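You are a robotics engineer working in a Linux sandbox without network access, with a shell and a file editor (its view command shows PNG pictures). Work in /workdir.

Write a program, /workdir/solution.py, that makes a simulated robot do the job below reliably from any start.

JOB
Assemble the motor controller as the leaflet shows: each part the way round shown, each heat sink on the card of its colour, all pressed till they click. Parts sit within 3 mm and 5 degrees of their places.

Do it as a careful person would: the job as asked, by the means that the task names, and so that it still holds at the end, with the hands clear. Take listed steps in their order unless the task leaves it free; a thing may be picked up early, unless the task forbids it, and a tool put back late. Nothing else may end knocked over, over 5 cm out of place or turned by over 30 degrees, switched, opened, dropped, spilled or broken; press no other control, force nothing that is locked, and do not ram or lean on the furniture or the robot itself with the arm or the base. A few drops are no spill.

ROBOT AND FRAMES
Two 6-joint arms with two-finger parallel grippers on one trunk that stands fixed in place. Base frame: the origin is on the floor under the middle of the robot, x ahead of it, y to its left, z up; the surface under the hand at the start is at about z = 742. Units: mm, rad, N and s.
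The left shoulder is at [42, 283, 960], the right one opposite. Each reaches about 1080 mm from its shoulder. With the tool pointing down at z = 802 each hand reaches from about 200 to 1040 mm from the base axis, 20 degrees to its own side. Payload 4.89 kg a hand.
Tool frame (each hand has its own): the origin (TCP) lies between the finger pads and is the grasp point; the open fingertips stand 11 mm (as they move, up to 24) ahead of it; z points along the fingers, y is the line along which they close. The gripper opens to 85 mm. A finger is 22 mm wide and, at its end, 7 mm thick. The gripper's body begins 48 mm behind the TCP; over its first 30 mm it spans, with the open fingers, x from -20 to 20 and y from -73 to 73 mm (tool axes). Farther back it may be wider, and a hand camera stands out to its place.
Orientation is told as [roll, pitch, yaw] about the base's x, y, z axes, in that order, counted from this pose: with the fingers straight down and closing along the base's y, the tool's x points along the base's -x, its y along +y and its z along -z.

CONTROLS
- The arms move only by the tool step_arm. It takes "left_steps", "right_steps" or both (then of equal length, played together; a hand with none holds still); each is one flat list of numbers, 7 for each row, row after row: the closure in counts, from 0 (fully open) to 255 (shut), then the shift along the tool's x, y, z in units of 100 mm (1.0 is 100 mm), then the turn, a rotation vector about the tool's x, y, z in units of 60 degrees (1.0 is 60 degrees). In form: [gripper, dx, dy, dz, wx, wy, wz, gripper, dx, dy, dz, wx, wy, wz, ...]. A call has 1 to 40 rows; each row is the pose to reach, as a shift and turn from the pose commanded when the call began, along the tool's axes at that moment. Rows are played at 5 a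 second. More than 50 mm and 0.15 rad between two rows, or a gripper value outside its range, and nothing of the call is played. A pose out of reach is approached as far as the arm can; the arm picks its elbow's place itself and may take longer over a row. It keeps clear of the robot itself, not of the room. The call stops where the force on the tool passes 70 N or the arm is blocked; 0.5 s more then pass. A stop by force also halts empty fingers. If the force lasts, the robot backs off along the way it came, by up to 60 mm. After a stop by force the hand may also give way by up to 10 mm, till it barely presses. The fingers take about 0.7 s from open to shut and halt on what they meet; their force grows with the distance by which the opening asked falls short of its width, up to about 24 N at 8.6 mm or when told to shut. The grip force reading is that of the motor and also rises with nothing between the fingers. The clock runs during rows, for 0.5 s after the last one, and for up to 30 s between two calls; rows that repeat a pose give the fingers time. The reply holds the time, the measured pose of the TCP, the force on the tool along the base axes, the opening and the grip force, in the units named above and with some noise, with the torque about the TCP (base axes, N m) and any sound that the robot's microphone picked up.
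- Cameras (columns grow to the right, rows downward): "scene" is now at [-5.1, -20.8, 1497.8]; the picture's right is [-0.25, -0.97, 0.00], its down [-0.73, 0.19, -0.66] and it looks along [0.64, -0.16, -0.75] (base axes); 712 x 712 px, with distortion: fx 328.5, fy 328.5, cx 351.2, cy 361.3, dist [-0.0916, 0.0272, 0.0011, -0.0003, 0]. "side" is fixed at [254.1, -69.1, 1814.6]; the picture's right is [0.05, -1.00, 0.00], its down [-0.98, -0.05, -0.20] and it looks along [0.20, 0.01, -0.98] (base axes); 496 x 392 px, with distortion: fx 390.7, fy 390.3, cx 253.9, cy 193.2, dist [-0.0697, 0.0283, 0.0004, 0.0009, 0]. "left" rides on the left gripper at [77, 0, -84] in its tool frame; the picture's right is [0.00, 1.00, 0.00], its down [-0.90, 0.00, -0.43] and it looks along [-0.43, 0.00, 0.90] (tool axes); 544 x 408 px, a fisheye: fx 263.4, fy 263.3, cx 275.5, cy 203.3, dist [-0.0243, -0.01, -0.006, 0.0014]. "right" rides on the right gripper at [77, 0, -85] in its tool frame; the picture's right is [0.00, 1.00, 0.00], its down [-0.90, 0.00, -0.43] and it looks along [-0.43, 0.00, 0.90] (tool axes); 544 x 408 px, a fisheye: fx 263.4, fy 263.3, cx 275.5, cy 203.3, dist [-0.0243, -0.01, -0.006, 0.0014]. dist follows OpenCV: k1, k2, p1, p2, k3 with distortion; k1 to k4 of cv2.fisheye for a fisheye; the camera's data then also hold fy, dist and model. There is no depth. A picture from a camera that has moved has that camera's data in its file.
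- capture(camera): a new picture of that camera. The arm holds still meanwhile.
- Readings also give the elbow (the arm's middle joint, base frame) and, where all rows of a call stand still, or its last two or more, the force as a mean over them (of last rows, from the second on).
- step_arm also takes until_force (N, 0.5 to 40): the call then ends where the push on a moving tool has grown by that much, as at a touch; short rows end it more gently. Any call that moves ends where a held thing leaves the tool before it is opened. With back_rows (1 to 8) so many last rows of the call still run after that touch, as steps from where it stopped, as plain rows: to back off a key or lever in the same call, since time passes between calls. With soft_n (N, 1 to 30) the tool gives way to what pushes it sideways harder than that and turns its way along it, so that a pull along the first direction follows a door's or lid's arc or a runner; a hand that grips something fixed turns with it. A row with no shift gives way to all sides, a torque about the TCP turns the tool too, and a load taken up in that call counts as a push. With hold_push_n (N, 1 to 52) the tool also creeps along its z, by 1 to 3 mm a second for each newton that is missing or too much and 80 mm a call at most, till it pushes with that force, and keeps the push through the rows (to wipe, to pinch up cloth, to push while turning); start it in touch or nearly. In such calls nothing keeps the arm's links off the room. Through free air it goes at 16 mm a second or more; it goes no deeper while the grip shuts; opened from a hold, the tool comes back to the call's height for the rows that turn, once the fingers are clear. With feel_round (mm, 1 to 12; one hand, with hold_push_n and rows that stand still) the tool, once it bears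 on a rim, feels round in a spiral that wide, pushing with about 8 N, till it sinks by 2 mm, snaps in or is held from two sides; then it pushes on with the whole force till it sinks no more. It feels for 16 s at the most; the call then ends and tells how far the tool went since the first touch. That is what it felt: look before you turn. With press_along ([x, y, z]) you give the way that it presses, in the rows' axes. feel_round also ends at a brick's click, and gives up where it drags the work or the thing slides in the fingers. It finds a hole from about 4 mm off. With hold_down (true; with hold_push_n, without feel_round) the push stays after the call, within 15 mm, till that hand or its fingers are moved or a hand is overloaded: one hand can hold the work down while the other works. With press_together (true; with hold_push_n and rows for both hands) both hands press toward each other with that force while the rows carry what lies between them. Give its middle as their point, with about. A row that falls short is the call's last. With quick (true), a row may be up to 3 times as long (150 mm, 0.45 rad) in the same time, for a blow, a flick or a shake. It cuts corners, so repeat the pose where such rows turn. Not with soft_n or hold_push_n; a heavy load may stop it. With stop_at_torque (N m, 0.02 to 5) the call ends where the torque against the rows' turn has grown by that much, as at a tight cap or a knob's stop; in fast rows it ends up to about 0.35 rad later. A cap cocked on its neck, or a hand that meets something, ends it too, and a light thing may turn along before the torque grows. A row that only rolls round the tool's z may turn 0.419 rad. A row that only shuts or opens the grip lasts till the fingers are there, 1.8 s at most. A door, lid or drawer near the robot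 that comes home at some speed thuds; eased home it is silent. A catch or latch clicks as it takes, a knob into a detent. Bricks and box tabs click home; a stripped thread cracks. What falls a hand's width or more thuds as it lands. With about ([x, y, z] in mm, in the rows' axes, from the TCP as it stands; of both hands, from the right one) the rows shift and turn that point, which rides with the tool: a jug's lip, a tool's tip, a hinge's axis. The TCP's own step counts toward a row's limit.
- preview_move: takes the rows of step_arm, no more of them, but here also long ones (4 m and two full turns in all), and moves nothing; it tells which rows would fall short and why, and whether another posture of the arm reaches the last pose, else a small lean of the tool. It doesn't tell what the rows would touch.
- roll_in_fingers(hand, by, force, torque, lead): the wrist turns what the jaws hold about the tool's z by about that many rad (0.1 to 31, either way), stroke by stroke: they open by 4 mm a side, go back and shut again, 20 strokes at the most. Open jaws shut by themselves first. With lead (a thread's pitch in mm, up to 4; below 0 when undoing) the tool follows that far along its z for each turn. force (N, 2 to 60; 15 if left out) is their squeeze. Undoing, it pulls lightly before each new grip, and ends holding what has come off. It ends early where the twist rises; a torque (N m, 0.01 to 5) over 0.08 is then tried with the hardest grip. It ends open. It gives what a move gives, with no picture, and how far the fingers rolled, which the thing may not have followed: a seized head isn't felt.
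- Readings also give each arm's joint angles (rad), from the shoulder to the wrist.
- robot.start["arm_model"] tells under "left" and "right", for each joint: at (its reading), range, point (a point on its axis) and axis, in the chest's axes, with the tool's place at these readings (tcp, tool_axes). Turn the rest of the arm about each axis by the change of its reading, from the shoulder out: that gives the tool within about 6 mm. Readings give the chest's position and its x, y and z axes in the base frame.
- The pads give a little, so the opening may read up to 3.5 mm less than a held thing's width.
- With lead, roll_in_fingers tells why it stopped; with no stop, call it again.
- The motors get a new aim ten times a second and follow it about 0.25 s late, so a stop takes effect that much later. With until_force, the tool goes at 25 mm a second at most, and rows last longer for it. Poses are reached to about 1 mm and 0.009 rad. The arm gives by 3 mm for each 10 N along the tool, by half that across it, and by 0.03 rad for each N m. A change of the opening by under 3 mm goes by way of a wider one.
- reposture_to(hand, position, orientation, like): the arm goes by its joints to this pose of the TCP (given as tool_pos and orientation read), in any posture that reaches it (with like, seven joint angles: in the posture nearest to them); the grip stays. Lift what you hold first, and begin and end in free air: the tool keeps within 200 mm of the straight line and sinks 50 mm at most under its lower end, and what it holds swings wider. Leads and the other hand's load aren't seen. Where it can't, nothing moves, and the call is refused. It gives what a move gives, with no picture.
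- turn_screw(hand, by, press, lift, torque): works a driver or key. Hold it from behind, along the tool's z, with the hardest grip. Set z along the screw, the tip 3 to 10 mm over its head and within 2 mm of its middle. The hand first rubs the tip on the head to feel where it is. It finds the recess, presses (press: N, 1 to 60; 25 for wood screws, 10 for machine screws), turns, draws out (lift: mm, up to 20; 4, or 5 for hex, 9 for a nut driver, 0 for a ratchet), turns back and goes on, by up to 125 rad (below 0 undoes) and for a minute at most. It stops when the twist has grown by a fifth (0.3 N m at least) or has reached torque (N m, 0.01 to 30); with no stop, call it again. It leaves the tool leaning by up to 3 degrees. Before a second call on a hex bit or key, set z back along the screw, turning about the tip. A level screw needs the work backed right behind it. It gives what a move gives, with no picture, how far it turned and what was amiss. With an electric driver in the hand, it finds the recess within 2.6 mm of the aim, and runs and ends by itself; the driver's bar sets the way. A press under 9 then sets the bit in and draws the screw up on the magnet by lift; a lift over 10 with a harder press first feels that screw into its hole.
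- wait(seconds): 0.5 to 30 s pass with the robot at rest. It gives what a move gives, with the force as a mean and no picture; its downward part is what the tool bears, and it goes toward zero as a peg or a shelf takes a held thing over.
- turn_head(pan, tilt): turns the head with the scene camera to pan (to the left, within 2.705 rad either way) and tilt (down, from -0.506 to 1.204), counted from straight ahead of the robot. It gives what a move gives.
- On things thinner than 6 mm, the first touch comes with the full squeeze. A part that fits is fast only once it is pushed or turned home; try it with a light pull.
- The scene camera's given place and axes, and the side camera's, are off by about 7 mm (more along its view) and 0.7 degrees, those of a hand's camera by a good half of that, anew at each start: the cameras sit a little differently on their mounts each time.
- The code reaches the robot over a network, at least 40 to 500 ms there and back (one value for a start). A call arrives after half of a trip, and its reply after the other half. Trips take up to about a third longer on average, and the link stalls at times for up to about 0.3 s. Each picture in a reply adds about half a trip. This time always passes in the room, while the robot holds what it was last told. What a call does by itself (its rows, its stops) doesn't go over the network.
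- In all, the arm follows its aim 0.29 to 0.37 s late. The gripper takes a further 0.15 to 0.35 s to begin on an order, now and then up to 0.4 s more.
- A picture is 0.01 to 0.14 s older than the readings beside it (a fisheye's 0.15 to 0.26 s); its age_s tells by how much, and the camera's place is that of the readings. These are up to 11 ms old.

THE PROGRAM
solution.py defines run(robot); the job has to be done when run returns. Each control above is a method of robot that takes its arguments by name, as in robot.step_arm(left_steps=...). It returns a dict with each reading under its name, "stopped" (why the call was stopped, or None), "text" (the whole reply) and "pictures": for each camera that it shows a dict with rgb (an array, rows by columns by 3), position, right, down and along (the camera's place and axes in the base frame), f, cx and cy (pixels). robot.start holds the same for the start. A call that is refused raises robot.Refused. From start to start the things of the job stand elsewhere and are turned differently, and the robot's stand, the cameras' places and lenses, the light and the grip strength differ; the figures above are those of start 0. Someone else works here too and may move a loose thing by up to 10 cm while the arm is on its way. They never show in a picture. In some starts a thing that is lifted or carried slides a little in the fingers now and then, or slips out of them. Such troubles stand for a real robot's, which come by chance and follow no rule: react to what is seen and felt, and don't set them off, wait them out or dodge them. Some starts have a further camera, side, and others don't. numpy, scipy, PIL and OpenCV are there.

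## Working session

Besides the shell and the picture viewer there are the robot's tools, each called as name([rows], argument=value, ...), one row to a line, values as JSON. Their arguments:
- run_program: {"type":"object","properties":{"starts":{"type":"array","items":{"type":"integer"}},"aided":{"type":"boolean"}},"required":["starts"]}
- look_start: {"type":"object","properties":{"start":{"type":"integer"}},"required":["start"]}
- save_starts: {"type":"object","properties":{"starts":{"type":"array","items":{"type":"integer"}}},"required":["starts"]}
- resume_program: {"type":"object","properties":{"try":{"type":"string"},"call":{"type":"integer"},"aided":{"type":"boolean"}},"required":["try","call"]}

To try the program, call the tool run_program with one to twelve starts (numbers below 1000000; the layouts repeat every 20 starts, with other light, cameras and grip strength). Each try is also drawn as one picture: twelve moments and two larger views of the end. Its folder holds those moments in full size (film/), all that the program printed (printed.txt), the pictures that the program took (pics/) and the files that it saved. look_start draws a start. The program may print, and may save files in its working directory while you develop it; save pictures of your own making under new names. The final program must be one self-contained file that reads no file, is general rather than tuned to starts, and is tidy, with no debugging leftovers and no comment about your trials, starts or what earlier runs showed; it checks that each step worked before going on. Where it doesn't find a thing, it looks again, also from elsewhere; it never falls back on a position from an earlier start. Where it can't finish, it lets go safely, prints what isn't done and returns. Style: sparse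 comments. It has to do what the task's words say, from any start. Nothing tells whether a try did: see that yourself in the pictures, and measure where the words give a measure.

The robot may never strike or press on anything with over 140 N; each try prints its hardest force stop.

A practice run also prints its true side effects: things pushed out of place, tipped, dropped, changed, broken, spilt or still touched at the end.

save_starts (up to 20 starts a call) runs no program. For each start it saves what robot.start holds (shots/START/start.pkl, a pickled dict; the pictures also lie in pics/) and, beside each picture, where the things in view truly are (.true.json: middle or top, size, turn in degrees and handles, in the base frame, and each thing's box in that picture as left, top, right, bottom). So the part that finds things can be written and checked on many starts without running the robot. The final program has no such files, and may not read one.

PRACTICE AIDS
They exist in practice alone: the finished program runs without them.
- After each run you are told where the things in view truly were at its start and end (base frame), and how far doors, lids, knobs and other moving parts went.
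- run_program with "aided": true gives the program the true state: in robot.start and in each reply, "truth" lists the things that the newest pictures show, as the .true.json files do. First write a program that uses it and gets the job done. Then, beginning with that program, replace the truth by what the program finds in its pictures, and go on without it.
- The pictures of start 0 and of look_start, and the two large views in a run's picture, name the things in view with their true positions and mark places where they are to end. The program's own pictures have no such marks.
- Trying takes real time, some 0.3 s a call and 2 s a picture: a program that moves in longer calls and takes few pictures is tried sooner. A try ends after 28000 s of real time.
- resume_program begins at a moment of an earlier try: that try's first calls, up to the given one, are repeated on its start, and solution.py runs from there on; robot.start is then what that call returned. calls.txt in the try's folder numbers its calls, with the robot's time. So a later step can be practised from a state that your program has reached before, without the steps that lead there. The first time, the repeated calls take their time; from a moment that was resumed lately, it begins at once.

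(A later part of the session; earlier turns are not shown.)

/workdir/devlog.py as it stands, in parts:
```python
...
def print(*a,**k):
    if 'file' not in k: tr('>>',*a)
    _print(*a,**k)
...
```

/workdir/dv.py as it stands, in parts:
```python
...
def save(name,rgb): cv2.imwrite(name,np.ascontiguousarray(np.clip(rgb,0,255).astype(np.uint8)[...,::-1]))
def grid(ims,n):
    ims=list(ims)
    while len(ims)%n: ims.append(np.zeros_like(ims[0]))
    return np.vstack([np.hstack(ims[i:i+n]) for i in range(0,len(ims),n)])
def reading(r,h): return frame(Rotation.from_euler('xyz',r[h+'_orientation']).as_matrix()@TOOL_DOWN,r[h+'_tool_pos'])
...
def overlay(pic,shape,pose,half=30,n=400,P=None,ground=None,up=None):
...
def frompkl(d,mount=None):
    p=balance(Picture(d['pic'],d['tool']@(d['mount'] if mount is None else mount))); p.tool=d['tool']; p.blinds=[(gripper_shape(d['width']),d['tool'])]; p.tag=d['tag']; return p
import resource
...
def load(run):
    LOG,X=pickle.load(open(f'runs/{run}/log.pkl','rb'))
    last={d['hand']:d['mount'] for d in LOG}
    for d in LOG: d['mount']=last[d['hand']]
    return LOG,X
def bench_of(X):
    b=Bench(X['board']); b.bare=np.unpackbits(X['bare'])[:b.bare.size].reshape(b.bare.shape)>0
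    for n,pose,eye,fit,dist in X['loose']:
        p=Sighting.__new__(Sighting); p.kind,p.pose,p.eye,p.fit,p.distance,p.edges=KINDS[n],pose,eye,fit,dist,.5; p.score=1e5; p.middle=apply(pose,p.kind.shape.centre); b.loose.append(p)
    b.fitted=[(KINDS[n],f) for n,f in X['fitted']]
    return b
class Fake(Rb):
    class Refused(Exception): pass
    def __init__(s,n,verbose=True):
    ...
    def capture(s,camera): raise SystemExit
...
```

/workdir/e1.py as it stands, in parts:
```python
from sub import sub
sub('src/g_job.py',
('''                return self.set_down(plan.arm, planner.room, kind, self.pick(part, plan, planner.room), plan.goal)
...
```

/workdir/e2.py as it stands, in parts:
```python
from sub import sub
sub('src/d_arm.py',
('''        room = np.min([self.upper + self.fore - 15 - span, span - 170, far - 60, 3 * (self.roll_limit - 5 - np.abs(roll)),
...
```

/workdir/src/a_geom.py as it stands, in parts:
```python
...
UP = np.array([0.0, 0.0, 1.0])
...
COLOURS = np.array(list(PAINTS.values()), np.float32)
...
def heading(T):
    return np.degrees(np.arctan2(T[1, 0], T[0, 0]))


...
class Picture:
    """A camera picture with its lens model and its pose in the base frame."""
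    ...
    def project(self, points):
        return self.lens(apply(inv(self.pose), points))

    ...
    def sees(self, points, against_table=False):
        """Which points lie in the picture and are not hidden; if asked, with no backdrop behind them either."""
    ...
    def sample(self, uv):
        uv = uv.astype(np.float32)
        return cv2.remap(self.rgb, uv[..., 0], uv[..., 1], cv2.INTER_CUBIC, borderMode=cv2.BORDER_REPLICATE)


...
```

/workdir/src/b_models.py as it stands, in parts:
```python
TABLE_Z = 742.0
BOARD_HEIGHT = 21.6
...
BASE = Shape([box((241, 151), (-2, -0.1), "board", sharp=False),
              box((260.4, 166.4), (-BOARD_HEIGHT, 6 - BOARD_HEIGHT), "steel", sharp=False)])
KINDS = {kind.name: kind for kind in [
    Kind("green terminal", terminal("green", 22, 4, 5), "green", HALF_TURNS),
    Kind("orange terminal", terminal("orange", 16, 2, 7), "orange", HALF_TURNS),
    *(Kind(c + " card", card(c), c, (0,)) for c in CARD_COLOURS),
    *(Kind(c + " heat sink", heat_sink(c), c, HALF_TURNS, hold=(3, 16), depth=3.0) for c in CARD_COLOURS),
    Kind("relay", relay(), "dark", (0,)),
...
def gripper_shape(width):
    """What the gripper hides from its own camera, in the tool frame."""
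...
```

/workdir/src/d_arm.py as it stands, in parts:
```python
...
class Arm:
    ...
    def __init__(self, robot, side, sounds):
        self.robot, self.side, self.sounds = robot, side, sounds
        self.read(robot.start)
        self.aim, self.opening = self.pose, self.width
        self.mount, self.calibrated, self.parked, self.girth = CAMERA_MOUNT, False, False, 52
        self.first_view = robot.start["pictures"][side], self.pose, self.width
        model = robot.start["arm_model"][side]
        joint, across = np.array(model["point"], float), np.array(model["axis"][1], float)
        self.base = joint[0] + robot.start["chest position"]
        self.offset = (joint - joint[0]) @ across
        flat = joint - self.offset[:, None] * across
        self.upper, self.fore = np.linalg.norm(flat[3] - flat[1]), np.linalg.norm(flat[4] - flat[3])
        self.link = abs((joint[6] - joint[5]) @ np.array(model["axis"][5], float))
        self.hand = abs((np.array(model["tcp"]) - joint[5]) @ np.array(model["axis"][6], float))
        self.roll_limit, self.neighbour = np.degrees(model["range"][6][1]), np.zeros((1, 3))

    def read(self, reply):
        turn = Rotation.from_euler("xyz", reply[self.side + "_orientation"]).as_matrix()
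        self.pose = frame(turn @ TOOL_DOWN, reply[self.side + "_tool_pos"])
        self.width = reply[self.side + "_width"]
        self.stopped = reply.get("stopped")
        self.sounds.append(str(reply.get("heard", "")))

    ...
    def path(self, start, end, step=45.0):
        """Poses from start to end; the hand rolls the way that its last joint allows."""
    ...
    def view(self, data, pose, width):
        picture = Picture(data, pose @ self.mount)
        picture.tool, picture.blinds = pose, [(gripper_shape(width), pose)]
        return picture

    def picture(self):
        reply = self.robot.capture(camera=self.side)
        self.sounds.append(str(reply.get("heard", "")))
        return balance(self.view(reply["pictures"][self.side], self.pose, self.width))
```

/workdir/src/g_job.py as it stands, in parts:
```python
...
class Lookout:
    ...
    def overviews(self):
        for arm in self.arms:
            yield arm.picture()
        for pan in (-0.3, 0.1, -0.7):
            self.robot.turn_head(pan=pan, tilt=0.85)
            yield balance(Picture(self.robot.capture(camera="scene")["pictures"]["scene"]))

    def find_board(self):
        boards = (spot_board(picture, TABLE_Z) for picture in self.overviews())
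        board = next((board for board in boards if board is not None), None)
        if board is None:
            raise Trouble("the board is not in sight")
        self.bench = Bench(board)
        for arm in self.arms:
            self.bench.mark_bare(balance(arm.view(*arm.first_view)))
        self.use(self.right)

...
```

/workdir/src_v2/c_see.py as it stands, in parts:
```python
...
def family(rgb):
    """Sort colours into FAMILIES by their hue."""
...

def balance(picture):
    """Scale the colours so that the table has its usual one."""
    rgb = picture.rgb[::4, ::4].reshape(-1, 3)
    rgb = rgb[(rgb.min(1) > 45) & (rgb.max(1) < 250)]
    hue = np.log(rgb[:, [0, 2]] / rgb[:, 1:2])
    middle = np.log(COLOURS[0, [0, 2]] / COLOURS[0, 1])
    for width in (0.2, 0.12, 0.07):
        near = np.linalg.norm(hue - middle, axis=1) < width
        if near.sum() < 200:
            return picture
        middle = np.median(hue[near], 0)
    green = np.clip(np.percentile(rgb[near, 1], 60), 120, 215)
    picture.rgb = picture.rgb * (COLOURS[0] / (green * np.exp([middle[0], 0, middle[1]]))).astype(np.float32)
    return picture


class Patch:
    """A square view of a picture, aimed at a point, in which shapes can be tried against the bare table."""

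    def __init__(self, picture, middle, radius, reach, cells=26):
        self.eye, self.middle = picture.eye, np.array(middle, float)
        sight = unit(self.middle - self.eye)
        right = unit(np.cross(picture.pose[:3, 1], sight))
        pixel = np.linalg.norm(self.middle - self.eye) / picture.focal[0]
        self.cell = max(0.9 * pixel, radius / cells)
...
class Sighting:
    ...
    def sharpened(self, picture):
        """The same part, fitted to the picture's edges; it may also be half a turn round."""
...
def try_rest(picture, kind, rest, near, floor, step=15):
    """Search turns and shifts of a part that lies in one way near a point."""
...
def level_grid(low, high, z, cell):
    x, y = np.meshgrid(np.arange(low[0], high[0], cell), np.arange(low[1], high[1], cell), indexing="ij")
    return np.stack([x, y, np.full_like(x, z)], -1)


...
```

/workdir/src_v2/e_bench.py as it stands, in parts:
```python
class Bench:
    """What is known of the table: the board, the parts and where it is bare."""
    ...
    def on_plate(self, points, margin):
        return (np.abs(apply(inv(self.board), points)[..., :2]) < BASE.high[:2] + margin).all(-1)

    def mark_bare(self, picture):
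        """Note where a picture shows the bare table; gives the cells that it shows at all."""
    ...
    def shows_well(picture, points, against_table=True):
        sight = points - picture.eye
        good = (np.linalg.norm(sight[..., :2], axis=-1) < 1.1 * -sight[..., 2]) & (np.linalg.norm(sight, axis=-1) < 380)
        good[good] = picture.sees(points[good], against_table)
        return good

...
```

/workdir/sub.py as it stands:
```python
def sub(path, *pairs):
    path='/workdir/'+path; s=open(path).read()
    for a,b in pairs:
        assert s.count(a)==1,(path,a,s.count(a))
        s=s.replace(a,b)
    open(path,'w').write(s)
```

View /workdir/runs/022_start35/film.png

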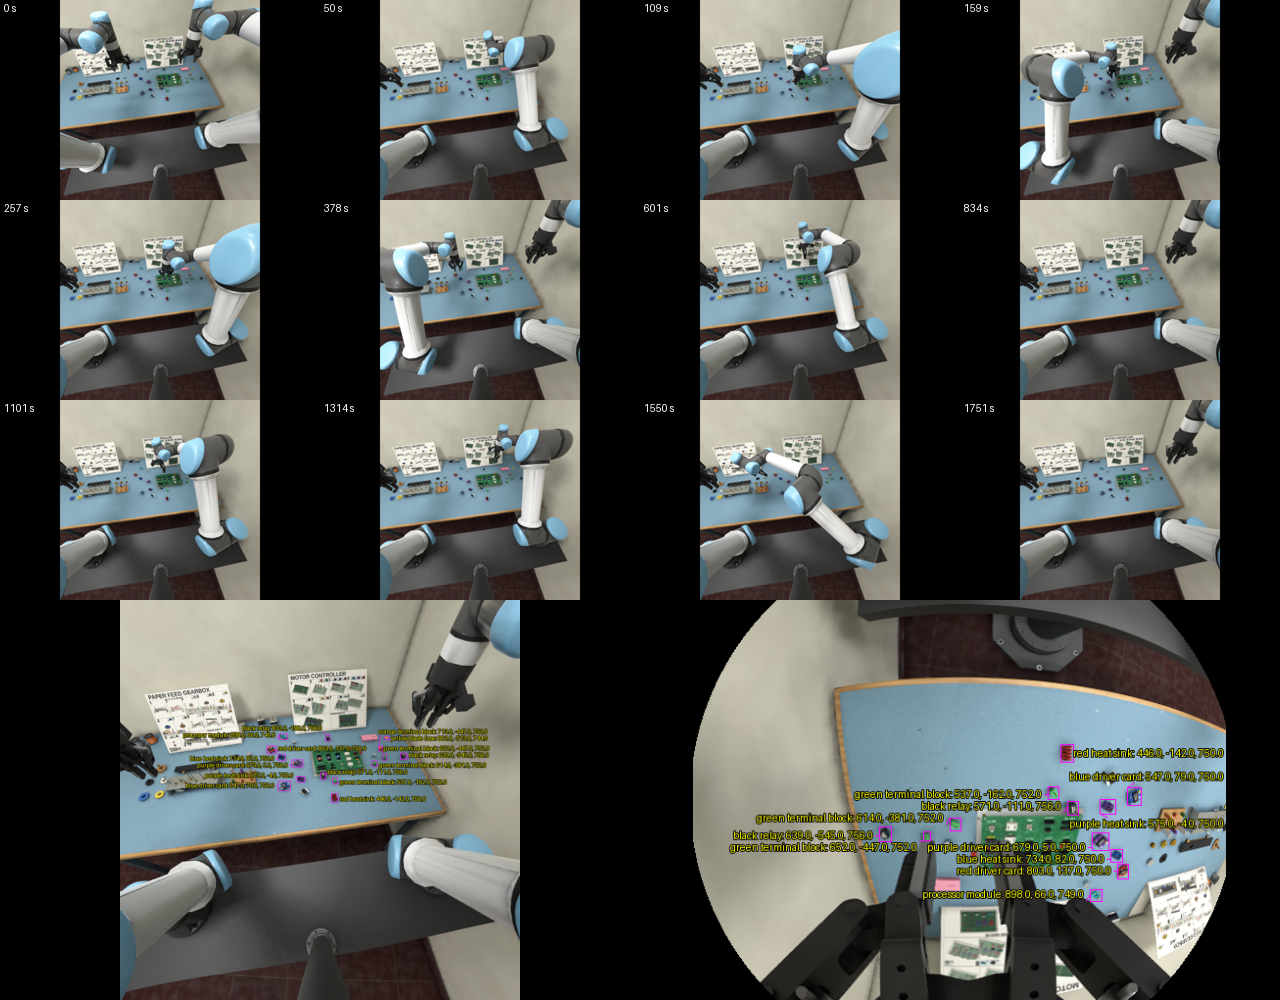

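```bash
cd /workdir && cat > t32.py <<'EOF'
from dv import *
LOG,X=load('022_start35')
ims=[]
for i in (6,32,33,34):
    d=LOG[i]; p=frompkl(d); raw=np.asarray(d['pic']['rgb'],np.float32)
    print(i,(p.rgb[100:300,100:400].mean((0,1))/raw[100:300,100:400].mean((0,1))))
    f=family(p.rgb); pal=np.array([(128,168,192),(60,60,60),(255,0,0),(255,180,0),(0,200,0),(0,0,255),(160,0,200)])
    ims+=[raw,p.rgb,pal[f]]
save('o1.png',cv2.resize(np.float32(grid(ims,3)),None,fx=.75,fy=.75,interpolation=cv2.INTER_AREA))
EOF
python3 t32.py
```

```text
6 [0.96 0.89 0.93]
32 [1.28 1.21 1.32]
33 [1.16 1.09 1.16]
34 [1.58 1.4  1.35]
```

View /workdir/o1.png

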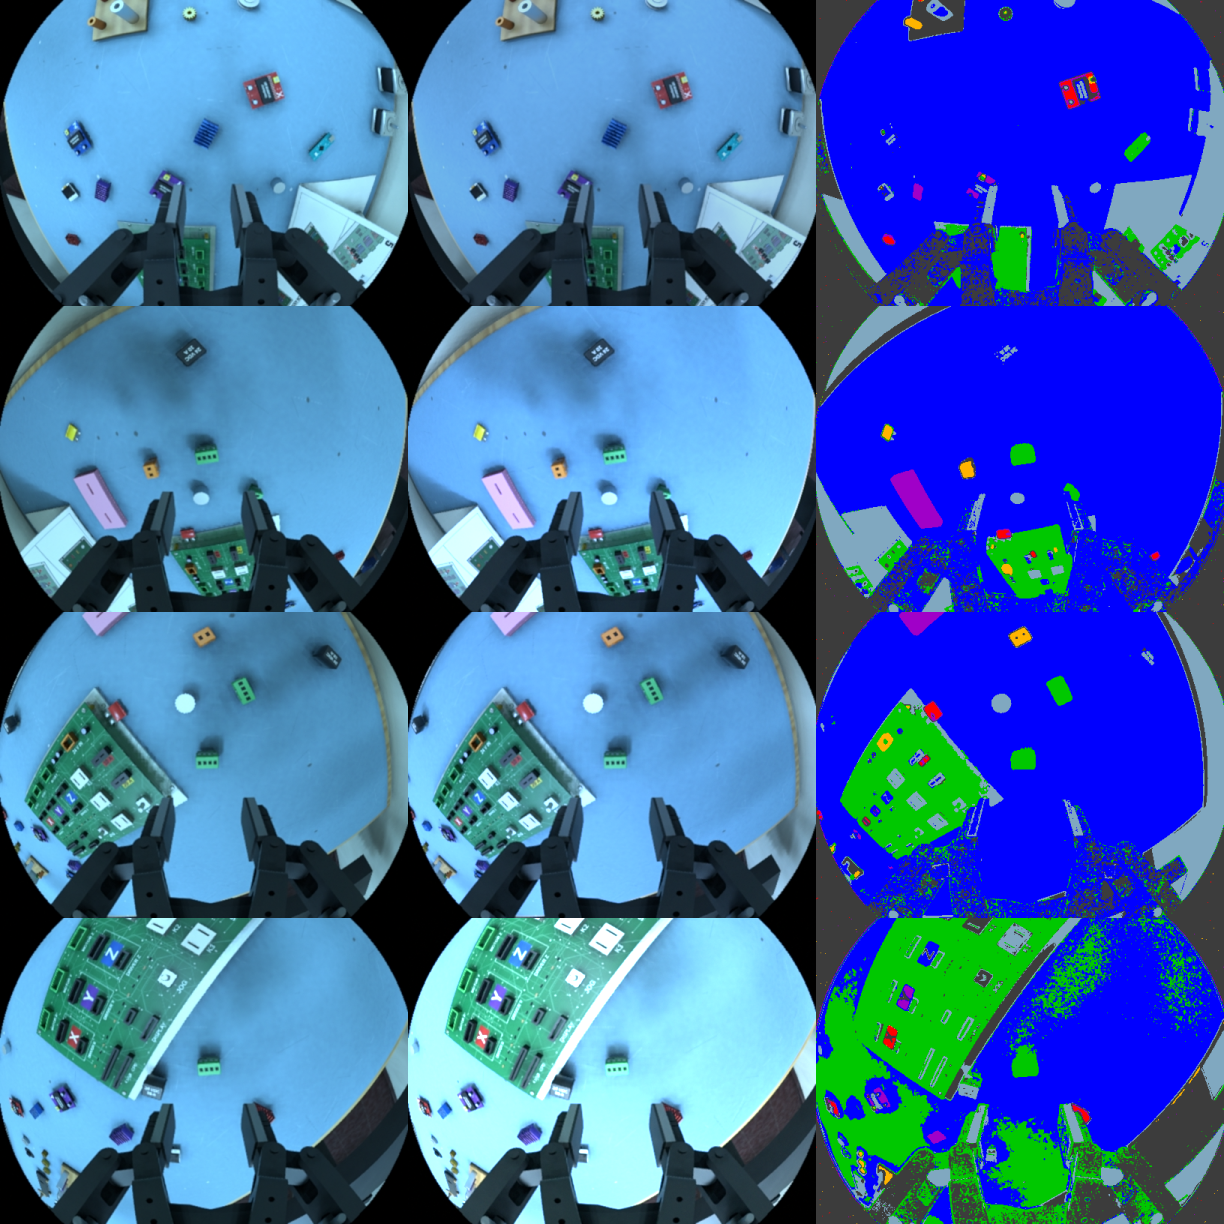

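```bash
cd /workdir && ls runs | tr '\n' ' ' && cat > t33.py <<'EOF'
from dv import *
import os
np.set_printoptions(precision=2)
ref=np.log(COLOURS[0,[0,2]]/COLOURS[0,1]); print(ref)
for run in sorted(os.listdir('runs')):
    if run<'018' or not os.path.exists(f'runs/{run}/log.pkl'): continue
    LOG,X=load(run); b=Bench(X['board']); 
    cells=b.cells[::4,::4].reshape(-1,3)+b.table*UP
    cells=cells[(cells[:,0]>380)&(cells[:,0]<880)&(cells[:,1]>-520)&(cells[:,1]<250)&~b.on_plate(cells,25)]
    for h in ('right','left'):
        H=[]
        for d in [d for d in LOG if d['hand']==h][::2]:
            p=Picture(d['pic'],d['tool']@d['mount']); p.blinds=[(gripper_shape(d['width']),d['tool'])]
            c=cells[b.shows_well(p,cells)]
            if len(c)<200: continue
            rgb=p.sample(p.project(c)[None])[0].clip(1); H.append([*np.median(np.log(rgb[:,[0,2]]/rgb[:,1:2]),0),np.median(rgb[:,1]),np.mean(rgb[:,2]>252)])
        if H: H=np.array(H); print(run,h,len(H),'hue',np.median(H[:,:2],0)-ref,'spread',np.abs(H[:,:2]-np.median(H[:,:2],0)).max(0),'green %d..%d'%(H[:,2].min(),H[:,2].max()),'sat %.2f'%H[:,3].max())
    del LOG
EOF
python3 t33.py
```

```text
002_start0 003_start0 004_start0 005_start0 006_start0 007_start0 008_start0 009_start0 010_start1 010_start10 010_start19 010_start6 011_start1 011_start10 012_start0 012_start1 012_start10 013_start1 013_start13 013_start15 013_start19 013_start2 013_start3 013_start4 013_start5 014_start15 014_start19 014_start2 014_start3 014_start4 014_start6 014_start7 014_start8 015_start15 015_start6 016_start4 017_start19 018_start11 018_start12 018_start14 018_start15 018_start16 018_start4 018_start6 018_start9 019_start16 020_start15 020_start16 020_start17 020_start18 020_start20 020_start22 020_start30 020_start33 021_start19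 022_start10 022_start17 022_start22 022_start35 022_start41 022_start43 [-0.27  0.13]
018_start11 right 27 hue [0.03 0.01] spread [0.02 0.02] green 133..209 sat 0.36
018_start12 right 16 hue [ 0.06 -0.06] spread [0.01 0.01] green 161..211 sat 0.01
018_start14 right 26 hue [ 0.04 -0.04] spread [0.02 0.01] green 126..189 sat 0.00
018_start15 right 76 hue [ 0.01 -0.02] spread [0.03 0.01] green 107..225 sat 0.52
018_start15 left 24 hue [ 0.05 -0.05] spread [0.02 0.01] green 129..173 sat 0.00
018_start16 right 69 hue [ 0.01 -0.03] spread [0.02 0.01] green 124..196 sat 0.09
018_start16 left 31 hue [ 0.09 -0.07] spread [0.01 0.01] green 115..175 sat 0.00
018_start4 right 28 hue [ 0.05 -0.09] spread [0.02 0.01] green 148..216 sat 0.02
018_start6 right 27 hue [ 0.06 -0.06] spread [0.01 0.01] green 127..189 sat 0.01
018_start9 right 18 hue [-0.01  0.01] spread [0.02 0.01] green 134..200 sat 0.01
020_start15 right 30 hue [ 0.01 -0.02] spread [0.03 0.01] green 139..225 sat 0.51
020_start15 left 5 hue [ 0.04 -0.04] spread [0.02 0.01] green 130..157 sat 0.00
020_start16 right 26 hue [ 0.01 -0.03] spread [0.02 0.01] green 122..207 sat 0.02
020_start17 right 37 hue [ 0.02 -0.03] spread [0.02 0.01] green 134..203 sat 0.08
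020_start18 right 25 hue [ 0.06 -0.07] spread [0.01 0.01] green 136..201 sat 0.03
020_start20 right 21 hue [ 0.01 -0.01] spread [0.02 0.12] green 154..253 sat 0.88
020_start22 right 56 hue [ 0.06 -0.08] spread [0.02 0.01] green 120..209 sat 0.01
020_start22 left 17 hue [ 0.07 -0.08] spread [0.02 0.01] green 130..216 sat 0.00
020_start30 right 25 hue [-0.01 -0.01] spread [0.02 0.01] green 132..194 sat 0.00
020_start33 right 25 hue [-0.02  0.01] spread [0.02 0.01] green 132..192 sat 0.04
022_start10 right 25 hue [ 0.08 -0.08] spread [0.01 0.01] green 144..220 sat 0.03
022_start17 right 35 hue [ 0.03 -0.03] spread [0.01 0.01] green 138..197 sat 0.02
022_start17 left 14 hue [ 0.03 -0.03] spread [0.02 0.01] green 134..182 sat 0.00
022_start22 right 28 hue [ 0.06 -0.07] spread [0.02 0.01] green 131..208 sat 0.01
022_start35 right 81 hue [-0.33  0.14] spread [0.03 0.08] green 140..207 sat 0.85
022_start35 left 13 hue [ 0.01 -0.03] spread [0.02 0.01] green 117..156 sat 0.00
022_start41 right 37 hue [ 0.11 -0.14] spread [0.01 0.01] green 150..226 sat 0.01
022_start41 left 4 hue [ 0.06 -0.11] spread [0.01 0.01] green 152..193 sat 0.00
022_start43 right 28 hue [ 0.04 -0.03] spread [0.01 0.01] green 118..199 sat 0.02
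```

save_starts(starts=[1000,1001,1002,1003,1004,1005,1006,1007,1008,1009,1010,1011,1012,1013,1014,1015,1016,1017,1018,1019])

```text
shots/1000: start.pkl, pics/000_scene.true.json, pics/000_right.true.json, pics/000_left.true.json, pics/000_side.true.json
shots/1001: start.pkl, pics/000_scene.true.json, pics/000_right.true.json, pics/000_left.true.json, pics/000_side.true.json
shots/1002: start.pkl, pics/000_scene.true.json, pics/000_right.true.json, pics/000_left.true.json, pics/000_side.true.json
shots/1003: start.pkl, pics/000_scene.true.json, pics/000_right.true.json, pics/000_left.true.json, pics/000_side.true.json
shots/1004: start.pkl, pics/000_scene.true.json, pics/000_right.true.json, pics/000_left.true.json, pics/000_side.true.json
shots/1005: start.pkl, pics/000_scene.true.json, pics/000_right.true.json, pics/000_left.true.json, pics/000_side.true.json
shots/1006: start.pkl, pics/000_scene.true.json, pics/000_right.true.json, pics/000_left.true.json, pics/000_side.true.json
shots/1007: start.pkl, pics/000_scene.true.json, pics/000_right.true.json, pics/000_left.true.json, pics/000_side.true.json
shots/1008: start.pkl, pics/000_scene.true.json, pics/000_right.true.json, pics/000_left.true.json, pics/000_side.true.json
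shots/1009: start.pkl, pics/000_scene.true.json, pics/000_right.true.json, pics/000_left.true.json, pics/000_side.true.json
shots/1010: start.pkl, pics/000_scene.true.json, pics/000_right.true.json, pics/000_left.true.json, pics/000_side.true.json
shots/1011: start.pkl, pics/000_scene.true.json, pics/000_right.true.json, pics/000_left.true.json, pics/000_side.true.json
shots/1012: start.pkl, pics/000_scene.true.json, pics/000_right.true.json, pics/000_left.true.json, pics/000_side.true.json
shots/1013: start.pkl, pics/000_scene.true.json, pics/000_right.true.json, pics/000_left.true.json, pics/000_side.true.json
shots/1014: start.pkl, pics/000_scene.true.json, pics/000_right.true.json, pics/000_left.true.json, pics/000_side.true.json
shots/1015: start.pkl, pics/000_scene.true.json, pics/000_right.true.json, pics/000_left.true.json, pics/000_side.true.json
shots/1016: start.pkl, pics/000_scene.true.json, pics/000_right.true.json, pics/000_left.true.json, pics/000_side.true.json
shots/1017: start.pkl, pics/000_scene.true.json, pics/000_right.true.json, pics/000_left.true.json, pics/000_side.true.json
shots/1018: start.pkl, pics/000_scene.true.json, pics/000_right.true.json, pics/000_left.true.json, pics/000_side.true.json
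shots/1019: start.pkl, pics/000_scene.true.json, pics/000_right.true.json, pics/000_left.true.json, pics/000_side.true.json
```

save_starts(starts=[1020,1021,1022,1023,1024,1025,1026,1027,1028,1029,1030,1031,1032,1033,1034,1035,1036,1037,1038,1039])

```text
shots/1020: start.pkl, pics/000_scene.true.json, pics/000_right.true.json, pics/000_left.true.json, pics/000_side.true.json
shots/1021: start.pkl, pics/000_scene.true.json, pics/000_right.true.json, pics/000_left.true.json, pics/000_side.true.json
shots/1022: start.pkl, pics/000_scene.true.json, pics/000_right.true.json, pics/000_left.true.json, pics/000_side.true.json
shots/1023: start.pkl, pics/000_scene.true.json, pics/000_right.true.json, pics/000_left.true.json, pics/000_side.true.json
shots/1024: start.pkl, pics/000_scene.true.json, pics/000_right.true.json, pics/000_left.true.json, pics/000_side.true.json
shots/1025: start.pkl, pics/000_scene.true.json, pics/000_right.true.json, pics/000_left.true.json, pics/000_side.true.json
shots/1026: start.pkl, pics/000_scene.true.json, pics/000_right.true.json, pics/000_left.true.json, pics/000_side.true.json
shots/1027: start.pkl, pics/000_scene.true.json, pics/000_right.true.json, pics/000_left.true.json, pics/000_side.true.json
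shots/1028: start.pkl, pics/000_scene.true.json, pics/000_right.true.json, pics/000_left.true.json, pics/000_side.true.json
shots/1029: start.pkl, pics/000_scene.true.json, pics/000_right.true.json, pics/000_left.true.json, pics/000_side.true.json
shots/1030: start.pkl, pics/000_scene.true.json, pics/000_right.true.json, pics/000_left.true.json, pics/000_side.true.json
shots/1031: start.pkl, pics/000_scene.true.json, pics/000_right.true.json, pics/000_left.true.json, pics/000_side.true.json
shots/1032: start.pkl, pics/000_scene.true.json, pics/000_right.true.json, pics/000_left.true.json, pics/000_side.true.json
shots/1033: start.pkl, pics/000_scene.true.json, pics/000_right.true.json, pics/000_left.true.json, pics/000_side.true.json
shots/1034: start.pkl, pics/000_scene.true.json, pics/000_right.true.json, pics/000_left.true.json, pics/000_side.true.json
shots/1035: start.pkl, pics/000_scene.true.json, pics/000_right.true.json, pics/000_left.true.json, pics/000_side.true.json
shots/1036: start.pkl, pics/000_scene.true.json, pics/000_right.true.json, pics/000_left.true.json, pics/000_side.true.json
shots/1037: start.pkl, pics/000_scene.true.json, pics/000_right.true.json, pics/000_left.true.json, pics/000_side.true.json
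shots/1038: start.pkl, pics/000_scene.true.json, pics/000_right.true.json, pics/000_left.true.json, pics/000_side.true.json
shots/1039: start.pkl, pics/000_scene.true.json, pics/000_right.true.json, pics/000_left.true.json, pics/000_side.true.json
```

save_starts(starts=[1040,1041,1042,1043,1044,1045,1046,1047,1048,1049,1050,1051,1052,1053,1054,1055,1056,1057,1058,35])

```text
shots/1040: start.pkl, pics/000_scene.true.json, pics/000_right.true.json, pics/000_left.true.json, pics/000_side.true.json
shots/1041: start.pkl, pics/000_scene.true.json, pics/000_right.true.json, pics/000_left.true.json, pics/000_side.true.json
shots/1042: start.pkl, pics/000_scene.true.json, pics/000_right.true.json, pics/000_left.true.json, pics/000_side.true.json
shots/1043: start.pkl, pics/000_scene.true.json, pics/000_right.true.json, pics/000_left.true.json, pics/000_side.true.json
shots/1044: start.pkl, pics/000_scene.true.json, pics/000_right.true.json, pics/000_left.true.json, pics/000_side.true.json
shots/1045: start.pkl, pics/000_scene.true.json, pics/000_right.true.json, pics/000_left.true.json, pics/000_side.true.json
shots/1046: start.pkl, pics/000_scene.true.json, pics/000_right.true.json, pics/000_left.true.json, pics/000_side.true.json
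shots/1047: start.pkl, pics/000_scene.true.json, pics/000_right.true.json, pics/000_left.true.json, pics/000_side.true.json
shots/1048: start.pkl, pics/000_scene.true.json, pics/000_right.true.json, pics/000_left.true.json, pics/000_side.true.json
shots/1049: start.pkl, pics/000_scene.true.json, pics/000_right.true.json, pics/000_left.true.json, pics/000_side.true.json
shots/1050: start.pkl, pics/000_scene.true.json, pics/000_right.true.json, pics/000_left.true.json, pics/000_side.true.json
shots/1051: start.pkl, pics/000_scene.true.json, pics/000_right.true.json, pics/000_left.true.json, pics/000_side.true.json
shots/1052: start.pkl, pics/000_scene.true.json, pics/000_right.true.json, pics/000_left.true.json, pics/000_side.true.json
shots/1053: start.pkl, pics/000_scene.true.json, pics/000_right.true.json, pics/000_left.true.json, pics/000_side.true.json
shots/1054: start.pkl, pics/000_scene.true.json, pics/000_right.true.json, pics/000_left.true.json, pics/000_side.true.json
shots/1055: start.pkl, pics/000_scene.true.json, pics/000_right.true.json, pics/000_left.true.json, pics/000_side.true.json
shots/1056: start.pkl, pics/000_scene.true.json, pics/000_right.true.json, pics/000_left.true.json, pics/000_side.true.json
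shots/1057: start.pkl, pics/000_scene.true.json, pics/000_right.true.json, pics/000_left.true.json, pics/000_side.true.json
shots/1058: start.pkl, pics/000_scene.true.json, pics/000_right.true.json, pics/000_left.true.json, pics/000_side.true.json
shots/35: start.pkl, pics/000_scene.true.json, pics/000_right.true.json, pics/000_left.true.json, pics/000_side.true.json
```

```bash
cd /workdir && cat > t34.py <<'EOF'
from dv import *
import os
ref=np.log(COLOURS[0,[0,2]]/COLOURS[0,1]); rows=[]
for n in sorted(map(int,os.listdir('shots'))):
    S=pickle.load(open(f'shots/{n}/start.pkl','rb'))
    for h in ('right','left'):
        p=Picture(S['pictures'][h]); p.blinds=[(gripper_shape(85),reading(S,h))]
        c=level_grid((380,-520),(880,800),742,6).reshape(-1,3); c=c[p.sees(c)]
        rgb=p.sample(p.project(c)[None])[0].clip(1); hue=np.median(np.log(rgb[:,[0,2]]/rgb[:,1:2]),0)-ref
        g=p.rgb[...,1]; hp=g-cv2.blur(g,(3,3)); uv=p.project(c).astype(int); noise=1.48*np.median(np.abs(hp[uv[:,1],uv[:,0]]))
        gr=np.hypot(cv2.Sobel(g,-1,1,0),cv2.Sobel(g,-1,0,1)); g2=cv2.GaussianBlur(g,(0,0),1.5); gr2=np.hypot(cv2.Sobel(g2,-1,1,0),cv2.Sobel(g2,-1,0,1))
        sharp=np.percentile(gr,99)/np.percentile(gr2,99)
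        rows.append((n,h=='left',*hue,np.median(rgb[:,1]),noise,sharp,np.mean(rgb.max(1)>252)))
R=np.array(rows); np.save('cams.npy',R); np.set_printoptions(precision=2)
for j,nm_ in enumerate(('r/g','b/g','green','noise','sharp','sat'),2):
    print(nm_,np.percentile(R[:,j],[0,2,10,50,90,98,100]))
    o=np.argsort(R[:,j]); print('   low',[(int(r[0]),'rl'[int(r[1])],round(r[j].item(),2)) for r in R[o[:6]]],'high',[(int(r[0]),'rl'[int(r[1])],round(r[j].item(),2)) for r in R[o[-6:]]])
EOF
python3 t34.py
```

```text
r/g [-0.32 -0.02  0.01  0.05  0.09  0.11  0.19]
   low [(35, 'r', -0.32), (1001, 'l', -0.05), (8, 'r', -0.03), (5, 'l', -0.02), (1002, 'l', -0.02), (1008, 'r', -0.02)] high [(1019, 'l', 0.1), (1023, 'l', 0.11), (1048, 'r', 0.11), (0, 'l', 0.12), (11, 'l', 0.14), (1000, 'r', 0.19)]
b/g [-0.13 -0.11 -0.09 -0.05 -0.01  0.03  0.14]
   low [(1048, 'r', -0.13), (1056, 'r', -0.12), (1057, 'l', -0.11), (1055, 'l', -0.11), (1028, 'l', -0.1), (4, 'l', -0.09)] high [(1006, 'l', 0.01), (5, 'l', 0.02), (1001, 'l', 0.03), (8, 'r', 0.03), (8, 'l', 0.04), (35, 'r', 0.14)]
green [132.13 134.46 140.22 161.12 184.86 193.68 208.18]
   low [(1050, 'l', 132.13), (1002, 'r', 133.29), (1033, 'r', 134.25), (1005, 'r', 134.44), (1017, 'l', 134.56), (13, 'l', 135.54)] high [(11, 'l', 192.4), (1000, 'l', 192.82), (2, 'r', 193.86), (1003, 'l', 197.72), (1004, 'l', 197.9), (1055, 'l', 208.18)]
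noise [0.99 0.99 0.99 1.15 1.33 1.48 1.64]
   low [(1007, 'l', 0.99), (1054, 'r', 0.99), (9, 'l', 0.99), (7, 'l', 0.99), (13, 'r', 0.99), (10, 'r', 0.99)] high [(9, 'r', 1.48), (11, 'r', 1.48), (1058, 'r', 1.48), (1, 'l', 1.64), (1018, 'l', 1.64), (1056, 'l', 1.64)]
sharp [1.43 1.46 1.52 1.7  1.89 1.96 2.01]
   low [(1019, 'r', 1.43), (7, 'r', 1.45), (1045, 'r', 1.46), (1027, 'l', 1.46), (1036, 'l', 1.47), (1, 'r', 1.47)] high [(1011, 'l', 1.96), (1031, 'r', 1.96), (1056, 'l', 1.96), (1, 'l', 1.97), (1008, 'l', 1.98), (9, 'r', 2.01)]
sat [0.   0.   0.   0.   0.05 0.13 0.29]
   low [(1, 'r', 0.0), (7, 'l', 0.0), (15, 'l', 0.0), (14, 'l', 0.0), (12, 'l', 0.0), (13, 'l', 0.0)] high [(10, 'l', 0.11), (3, 'l', 0.13), (1055, 'l', 0.14), (1058, 'r', 0.14), (35, 'r', 0.18), (11, 'r', 0.29)]
```

```bash
cd /workdir && cat > e3.py <<'EOF'
from sub import sub
s=open('src/c_see.py').read()
old=s[s.index('def balance(picture):'):s.index('class Patch:')]
new='''def hue(rgb):
    return np.log(rgb[..., [0, 2]].clip(1) / rgb[..., 1:2].clip(1))


def table_hue(picture):
    """The hue that the table has in this camera, from a picture that shows it from high up."""
    grid = level_grid((380, -520), (880, 800), TABLE_Z, 6.0)
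    rgb = picture.sample(picture.project(grid))[picture.sees(grid)]
    return np.median(hue(rgb[rgb[:, 2] <= max(248, np.percentile(rgb[:, 2], 30))]), 0) if len(rgb) else hue(COLOURS[0])


def balance(picture, middle):
    """Scale the colours so that the table, whose hue is about middle, has its usual colour."""
    rgb = picture.rgb[::4, ::4].reshape(-1, 3)
    rgb, green = rgb[rgb.min(1) > 30], COLOURS[0, 1]
    for width in (0.12, 0.07):
        near = rgb[np.linalg.norm(hue(rgb) - middle, axis=1) < width]
        if (near[:, 2] < 248).sum() > 200:
            middle, green = np.median(hue(near[near[:, 2] < 248]), 0), np.clip(np.percentile(near[:, 1], 60), 120, 215)
    rgb = picture.rgb * np.float32(COLOURS[0] / (green * np.exp([middle[0], 0, middle[1]])))
    # Where blue is burnt out, take it from the other two as on the way from white to the table's colour.
    guess = rgb[..., 1] * np.exp(-0.49 * hue(rgb)[..., 0].clip(-0.3, 0))
    rgb[..., 2] = np.where(picture.rgb[..., 2] > 248, np.maximum(rgb[..., 2], guess), rgb[..., 2])
    picture.rgb = rgb
    return picture


'''
sub('src/c_see.py',(old,new))
sub('src/d_arm.py',
('''        self.first_view = robot.start["pictures"][side], self.pose, self.width
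''','''        self.first_view = robot.start["pictures"][side], self.pose, self.width
        self.hue = table_hue(self.view(*self.first_view))
'''),
('''        return balance(self.view(reply["pictures"][self.side], self.pose, self.width))''','''        return balance(self.view(reply["pictures"][self.side], self.pose, self.width), self.hue)'''))
s=open('src/g_job.py').read()
s=s.replace('balance(arm.view(*arm.first_view))','balance(arm.view(*arm.first_view), arm.hue)')
s=s.replace('''            yield balance(Picture(self.robot.capture(camera="scene")["pictures"]["scene"]))
''','''            picture = Picture(self.robot.capture(camera="scene")["pictures"]["scene"])
            yield balance(picture, table_hue(picture))
''')
open('src/g_job.py','w').write(s)
sub('dv.py',("p=balance(Picture(d['pic'],d['tool']@(d['mount'] if mount is None else mount)));","p=balance(Picture(d['pic'],d['tool']@(d['mount'] if mount is None else mount)),d['hue']);"),
("    for d in LOG: d['mount']=last[d['hand']]\n","""    for d in LOG: d['mount']=last[d['hand']]
    hs={}
    for d in LOG:
        if d['hand'] not in hs:
            H=[]
            for e in [e for e in LOG if e['hand']==d['hand'] and e['tag']!='insert'][:10]:
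                p=Picture(e['pic'],e['tool']@e['mount']); p.blinds=[(gripper_shape(e['width']),e['tool']),(BASE,X['board'])]; H.append(table_hue(p))
            hs[d['hand']]=np.median(H,0)
        d['hue']=hs[d['hand']]
"""))
EOF
python3 e3.py && python3 t32.py; grep -B3 -A3 TROUBLE runs/022_start41/trace.txt | cut -c1-200
```

```text
6 [1.25 0.9  0.78]
32 [1.52 1.08 0.93]
33 [1.48 1.05 0.92]
34 [1.31 0.93 0.82]
 698 #311 pic 38 look_about right  
 698 #311 plan [556.6  32.4 743.9] fit 0.78 e 0.79 d 198 up 0.05 yaw 47 right direct sc 0.44 w 18 lean 62/25 tip [0.  6.3 9.7]
 708 #314 pic 39 approach right  
 708 #314 >> TROUBLE the yellow fuse is not where it was seen
 708 #314 plan [669.8 181.8 743.9] fit 0.76 e 0.50 d 270 up 0.05 yaw -115 right table [456.   40.5] up 0.05 sc 1.89 w 18 lean 3/3 tip [-0.  -1.  12.7]
 726 #317 pic 40 approach right  
 726 #317 plan [657.6 233.2 743.9] fit 0.67 e 0.50 d 251 up 0.05 yaw 105 right table [492.2 -56.2] up 0.05 sc 1.91 w 18 lean 2/2 tip [ 0.  -1.  12.6]
 738 #319 pic 41 approach right  
 738 #319 plan [665.  175.3 743.9] fit 0.77 e 0.33 d 222 up 0.05 yaw -136 right table [485.5 -40. ] up 0.05 sc 1.88 w 18 lean 3/3 tip [-0.  -1.  12.7]
 753 #321 pic 42 approach right  
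 753 #321 >> TROUBLE the yellow fuse is not where it was seen
 760 #323 pic 43 search right  
 766 #325 pic 44 search right  
 773 #327 pic 45 search right  
--
 901 #365 pic 62 search left  
 901 #365 plan [557.4  31.9 743.9] fit 0.79 e 0.50 d 273 up 0.05 yaw 45 right direct sc 0.28 w 18 lean 62/25 tip [-0.   6.3  9.7]
 916 #369 pic 63 approach right  
 916 #369 >> TROUBLE the yellow fuse is not where it was seen
 928 #373 pic 64 search right  
 933 #375 pic 65 search right  
 938 #377 pic 66 search right  
```

View /workdir/o1.png

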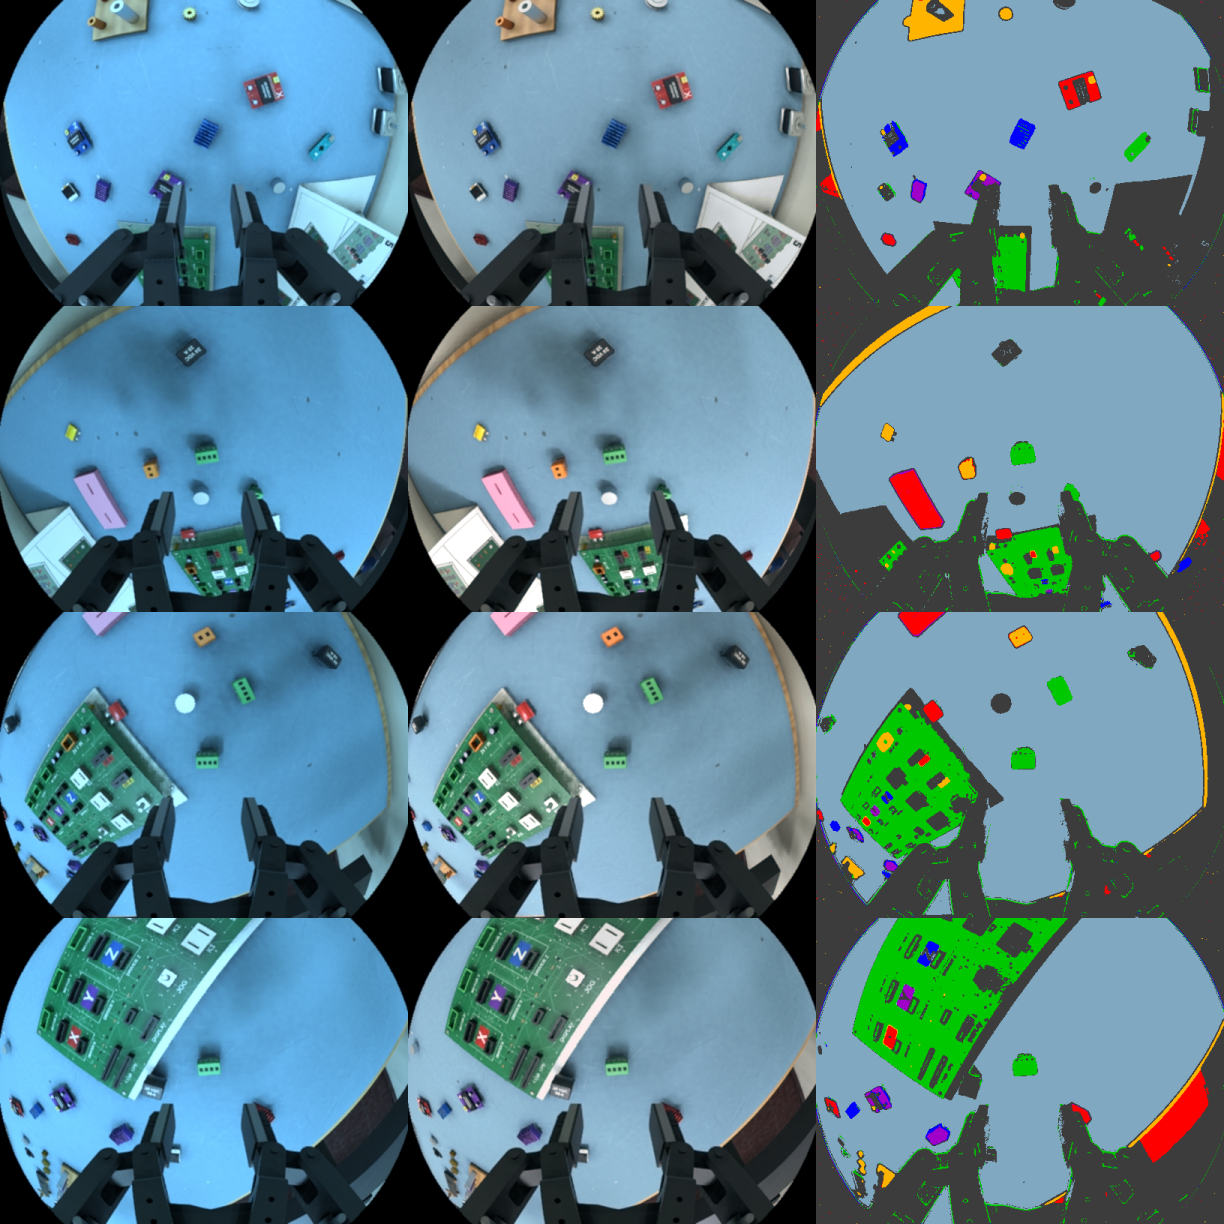

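```bash
cd /workdir && grep -A8 "pic 66" runs/022_start41/trace.txt | cut -c1-200; cat > t35.py <<'EOF'
from dv import *
k=KINDS['yellow fuse']; ims=[]
for run,idx in (('022_start41',(38,39,63,41,42)),('020_start20',(40,41))):
    LOG,X=load(run); tb=X['board'][2,3]-BOARD_HEIGHT
    for i in idx:
        d=LOG[i]; p=frompkl(d); b=Bench(X['board']); b.fitted=[(KINDS[n],f) for n,f in d['fitted']]; b.mark_bare(p)
        t=[t for t in d['truth'] if 'yellow' in t['name']] if d.get('truth') else []
        P=np.array(t[0]['middle']) if t else None
        if i in (41,42) and run.endswith('41'): P=np.array([665,175,744.])
        if P is None: print('no truth',i); continue
        s=try_rest(p,k,k.rests[0],P,tb); s2=s.sharpened(p)
        print(run,i,P,'d %.0f fit %.2f share %.2f | sharpened fit %.2f e %.2f'%(s.distance,s.fit,s.share,s2.fit,s2.edges),s2.middle,heading(s2.pose),s.patch.ground)
        ims+=[overlay(p,None,None,25,200,P=P),overlay(p,k.shape,s2.pose,25,200,P=P,ground=s.patch.ground)]
save('o1.png',grid(ims,6))
EOF
python3 t35.py
```

```text
 938 #377 pic 66 search right  
 944 #379 pic 67 search right  
 950 #381 pic 68 search right  
 954 #383 pic 69 search right  
 960 #385 pic 70 search right  
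 964 #387 pic 71 search right  
 970 #389 pic 72 search right  
 974 #391 pic 73 search right  
 980 #393 pic 74 search right  Traceback (most recent call last):
  File "/workdir/t35.py", line 8, in <module>
    P=np.array(t[0]['middle']) if t else None
               ~~~~^^^^^^^^^^
KeyError: 'middle'
```

View /workdir/o1.png

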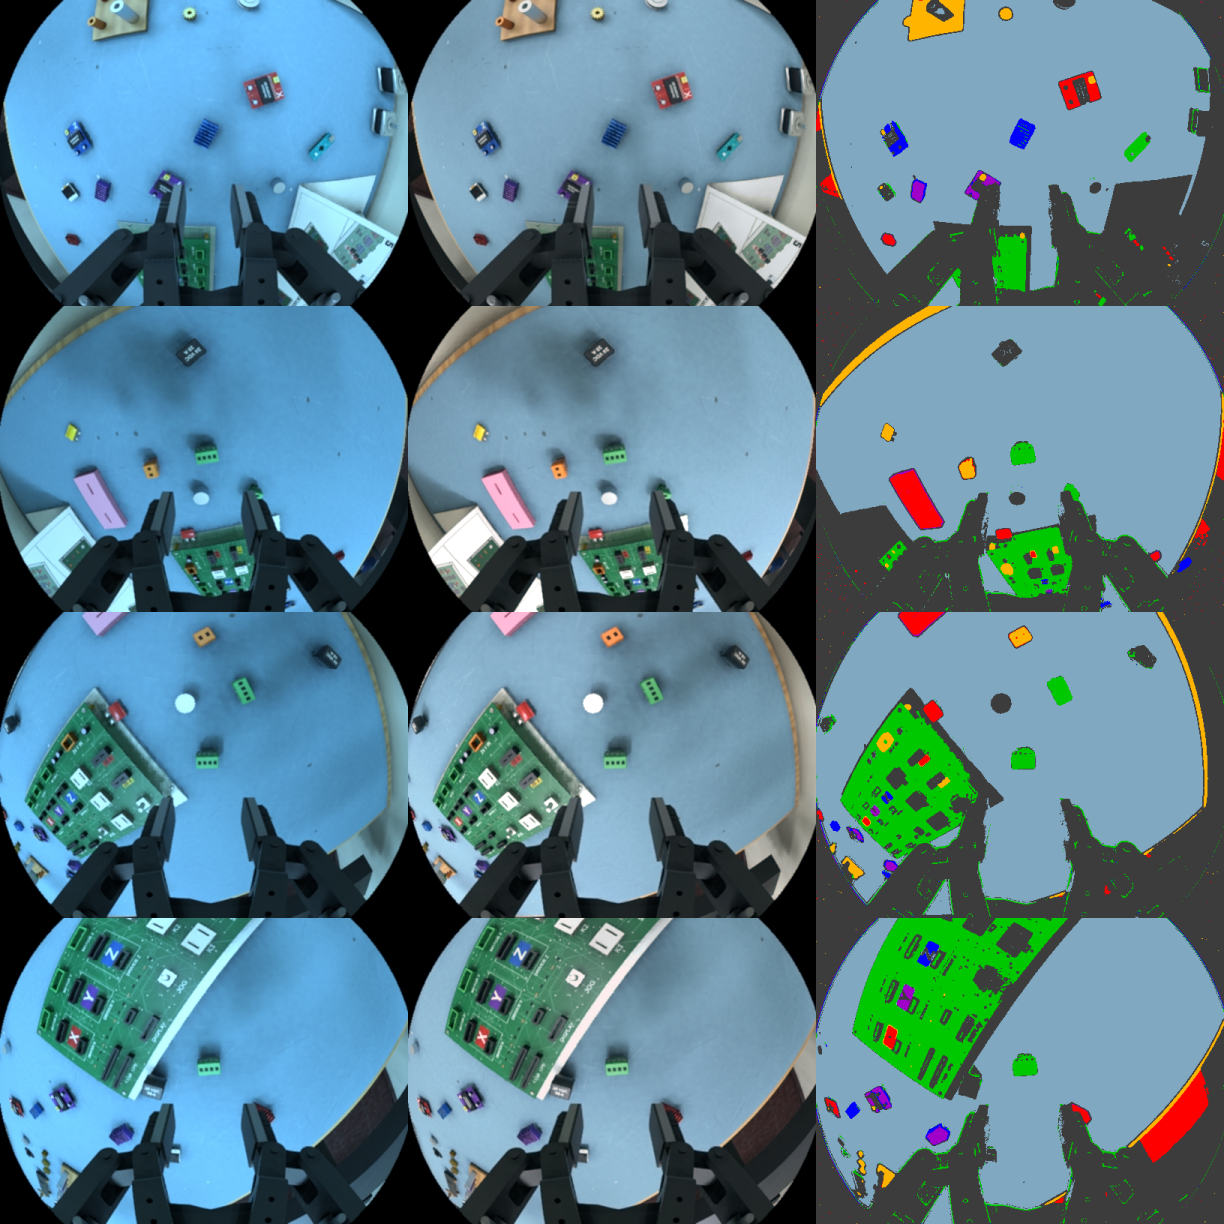

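```bash
cd /workdir && sed -i "s/P=np.array(t\[0\]\['middle'\]) if t else None/P=np.array([v for a,v in t[0].items() if a.startswith('middle')][0]) if t else None/" t35.py && rm o1.png && python3 t35.py; grep -A25 "pic 74 " runs/022_start41/trace.txt | grep -v "pic.*search" | cut -c1-200 | head -8
```

```text
1001 #398 plan [556.9  32.5 743.9] fit 0.83 e 0.50 d 272 up 0.05 yaw 50 right direct sc 0.43 w 18 lean 62/25 tip [-0.   6.3  9.7]
1011 #400 pic 77 look_about right  
1011 #400 plan [557.1  31.7 743.9] fit 0.91 e 0.68 d 228 up 0.06 yaw 46 right direct sc 0.41 w 18 lean 62/25 tip [0.  6.3 9.7]
1032 #404   reach [572.5  17.  797.7] err [-0.   0.3  0.4] [0.1 0.1 0.1]
1035 #405    unti=5 [572.8  18.3 762.7] F [0.2 0.2 0.4] w 31.2  touch 
1037 #406   picked w 18.7
1044 #410 pic 78 insert right  
1044 #410   grip moved [ 1.3 -0.1  0.1] [-0.  -0.1  0.1] q 0.72Traceback (most recent call last):
  File "/workdir/t35.py", line 8, in <module>
    P=np.array([v for a,v in t[0].items() if a.startswith('middle')][0]) if t else None
               ~~~~~~~~~~~~~~~~~~~~~~~~~~~~~~~~~~~~~~~~~~~~~~~~~~~~~^^^
IndexError: list index out of range
```

```bash
cd /workdir && python3 -c "
import pickle
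L,X=pickle.load(open('runs/022_start41/log.pkl','rb')); print([t for t in L[38]['truth'] if 'yellow' in t['name']])"
```

```text
[{'name': 'yellow blade fuse', 'centre': [557.0, 32.0, 744.0], 'size': [19.0, 5.0, 19.0], 'yaw': 46.0, 'tilt': 87, 'foot_top_z': [741.0, 747.0]}]
```

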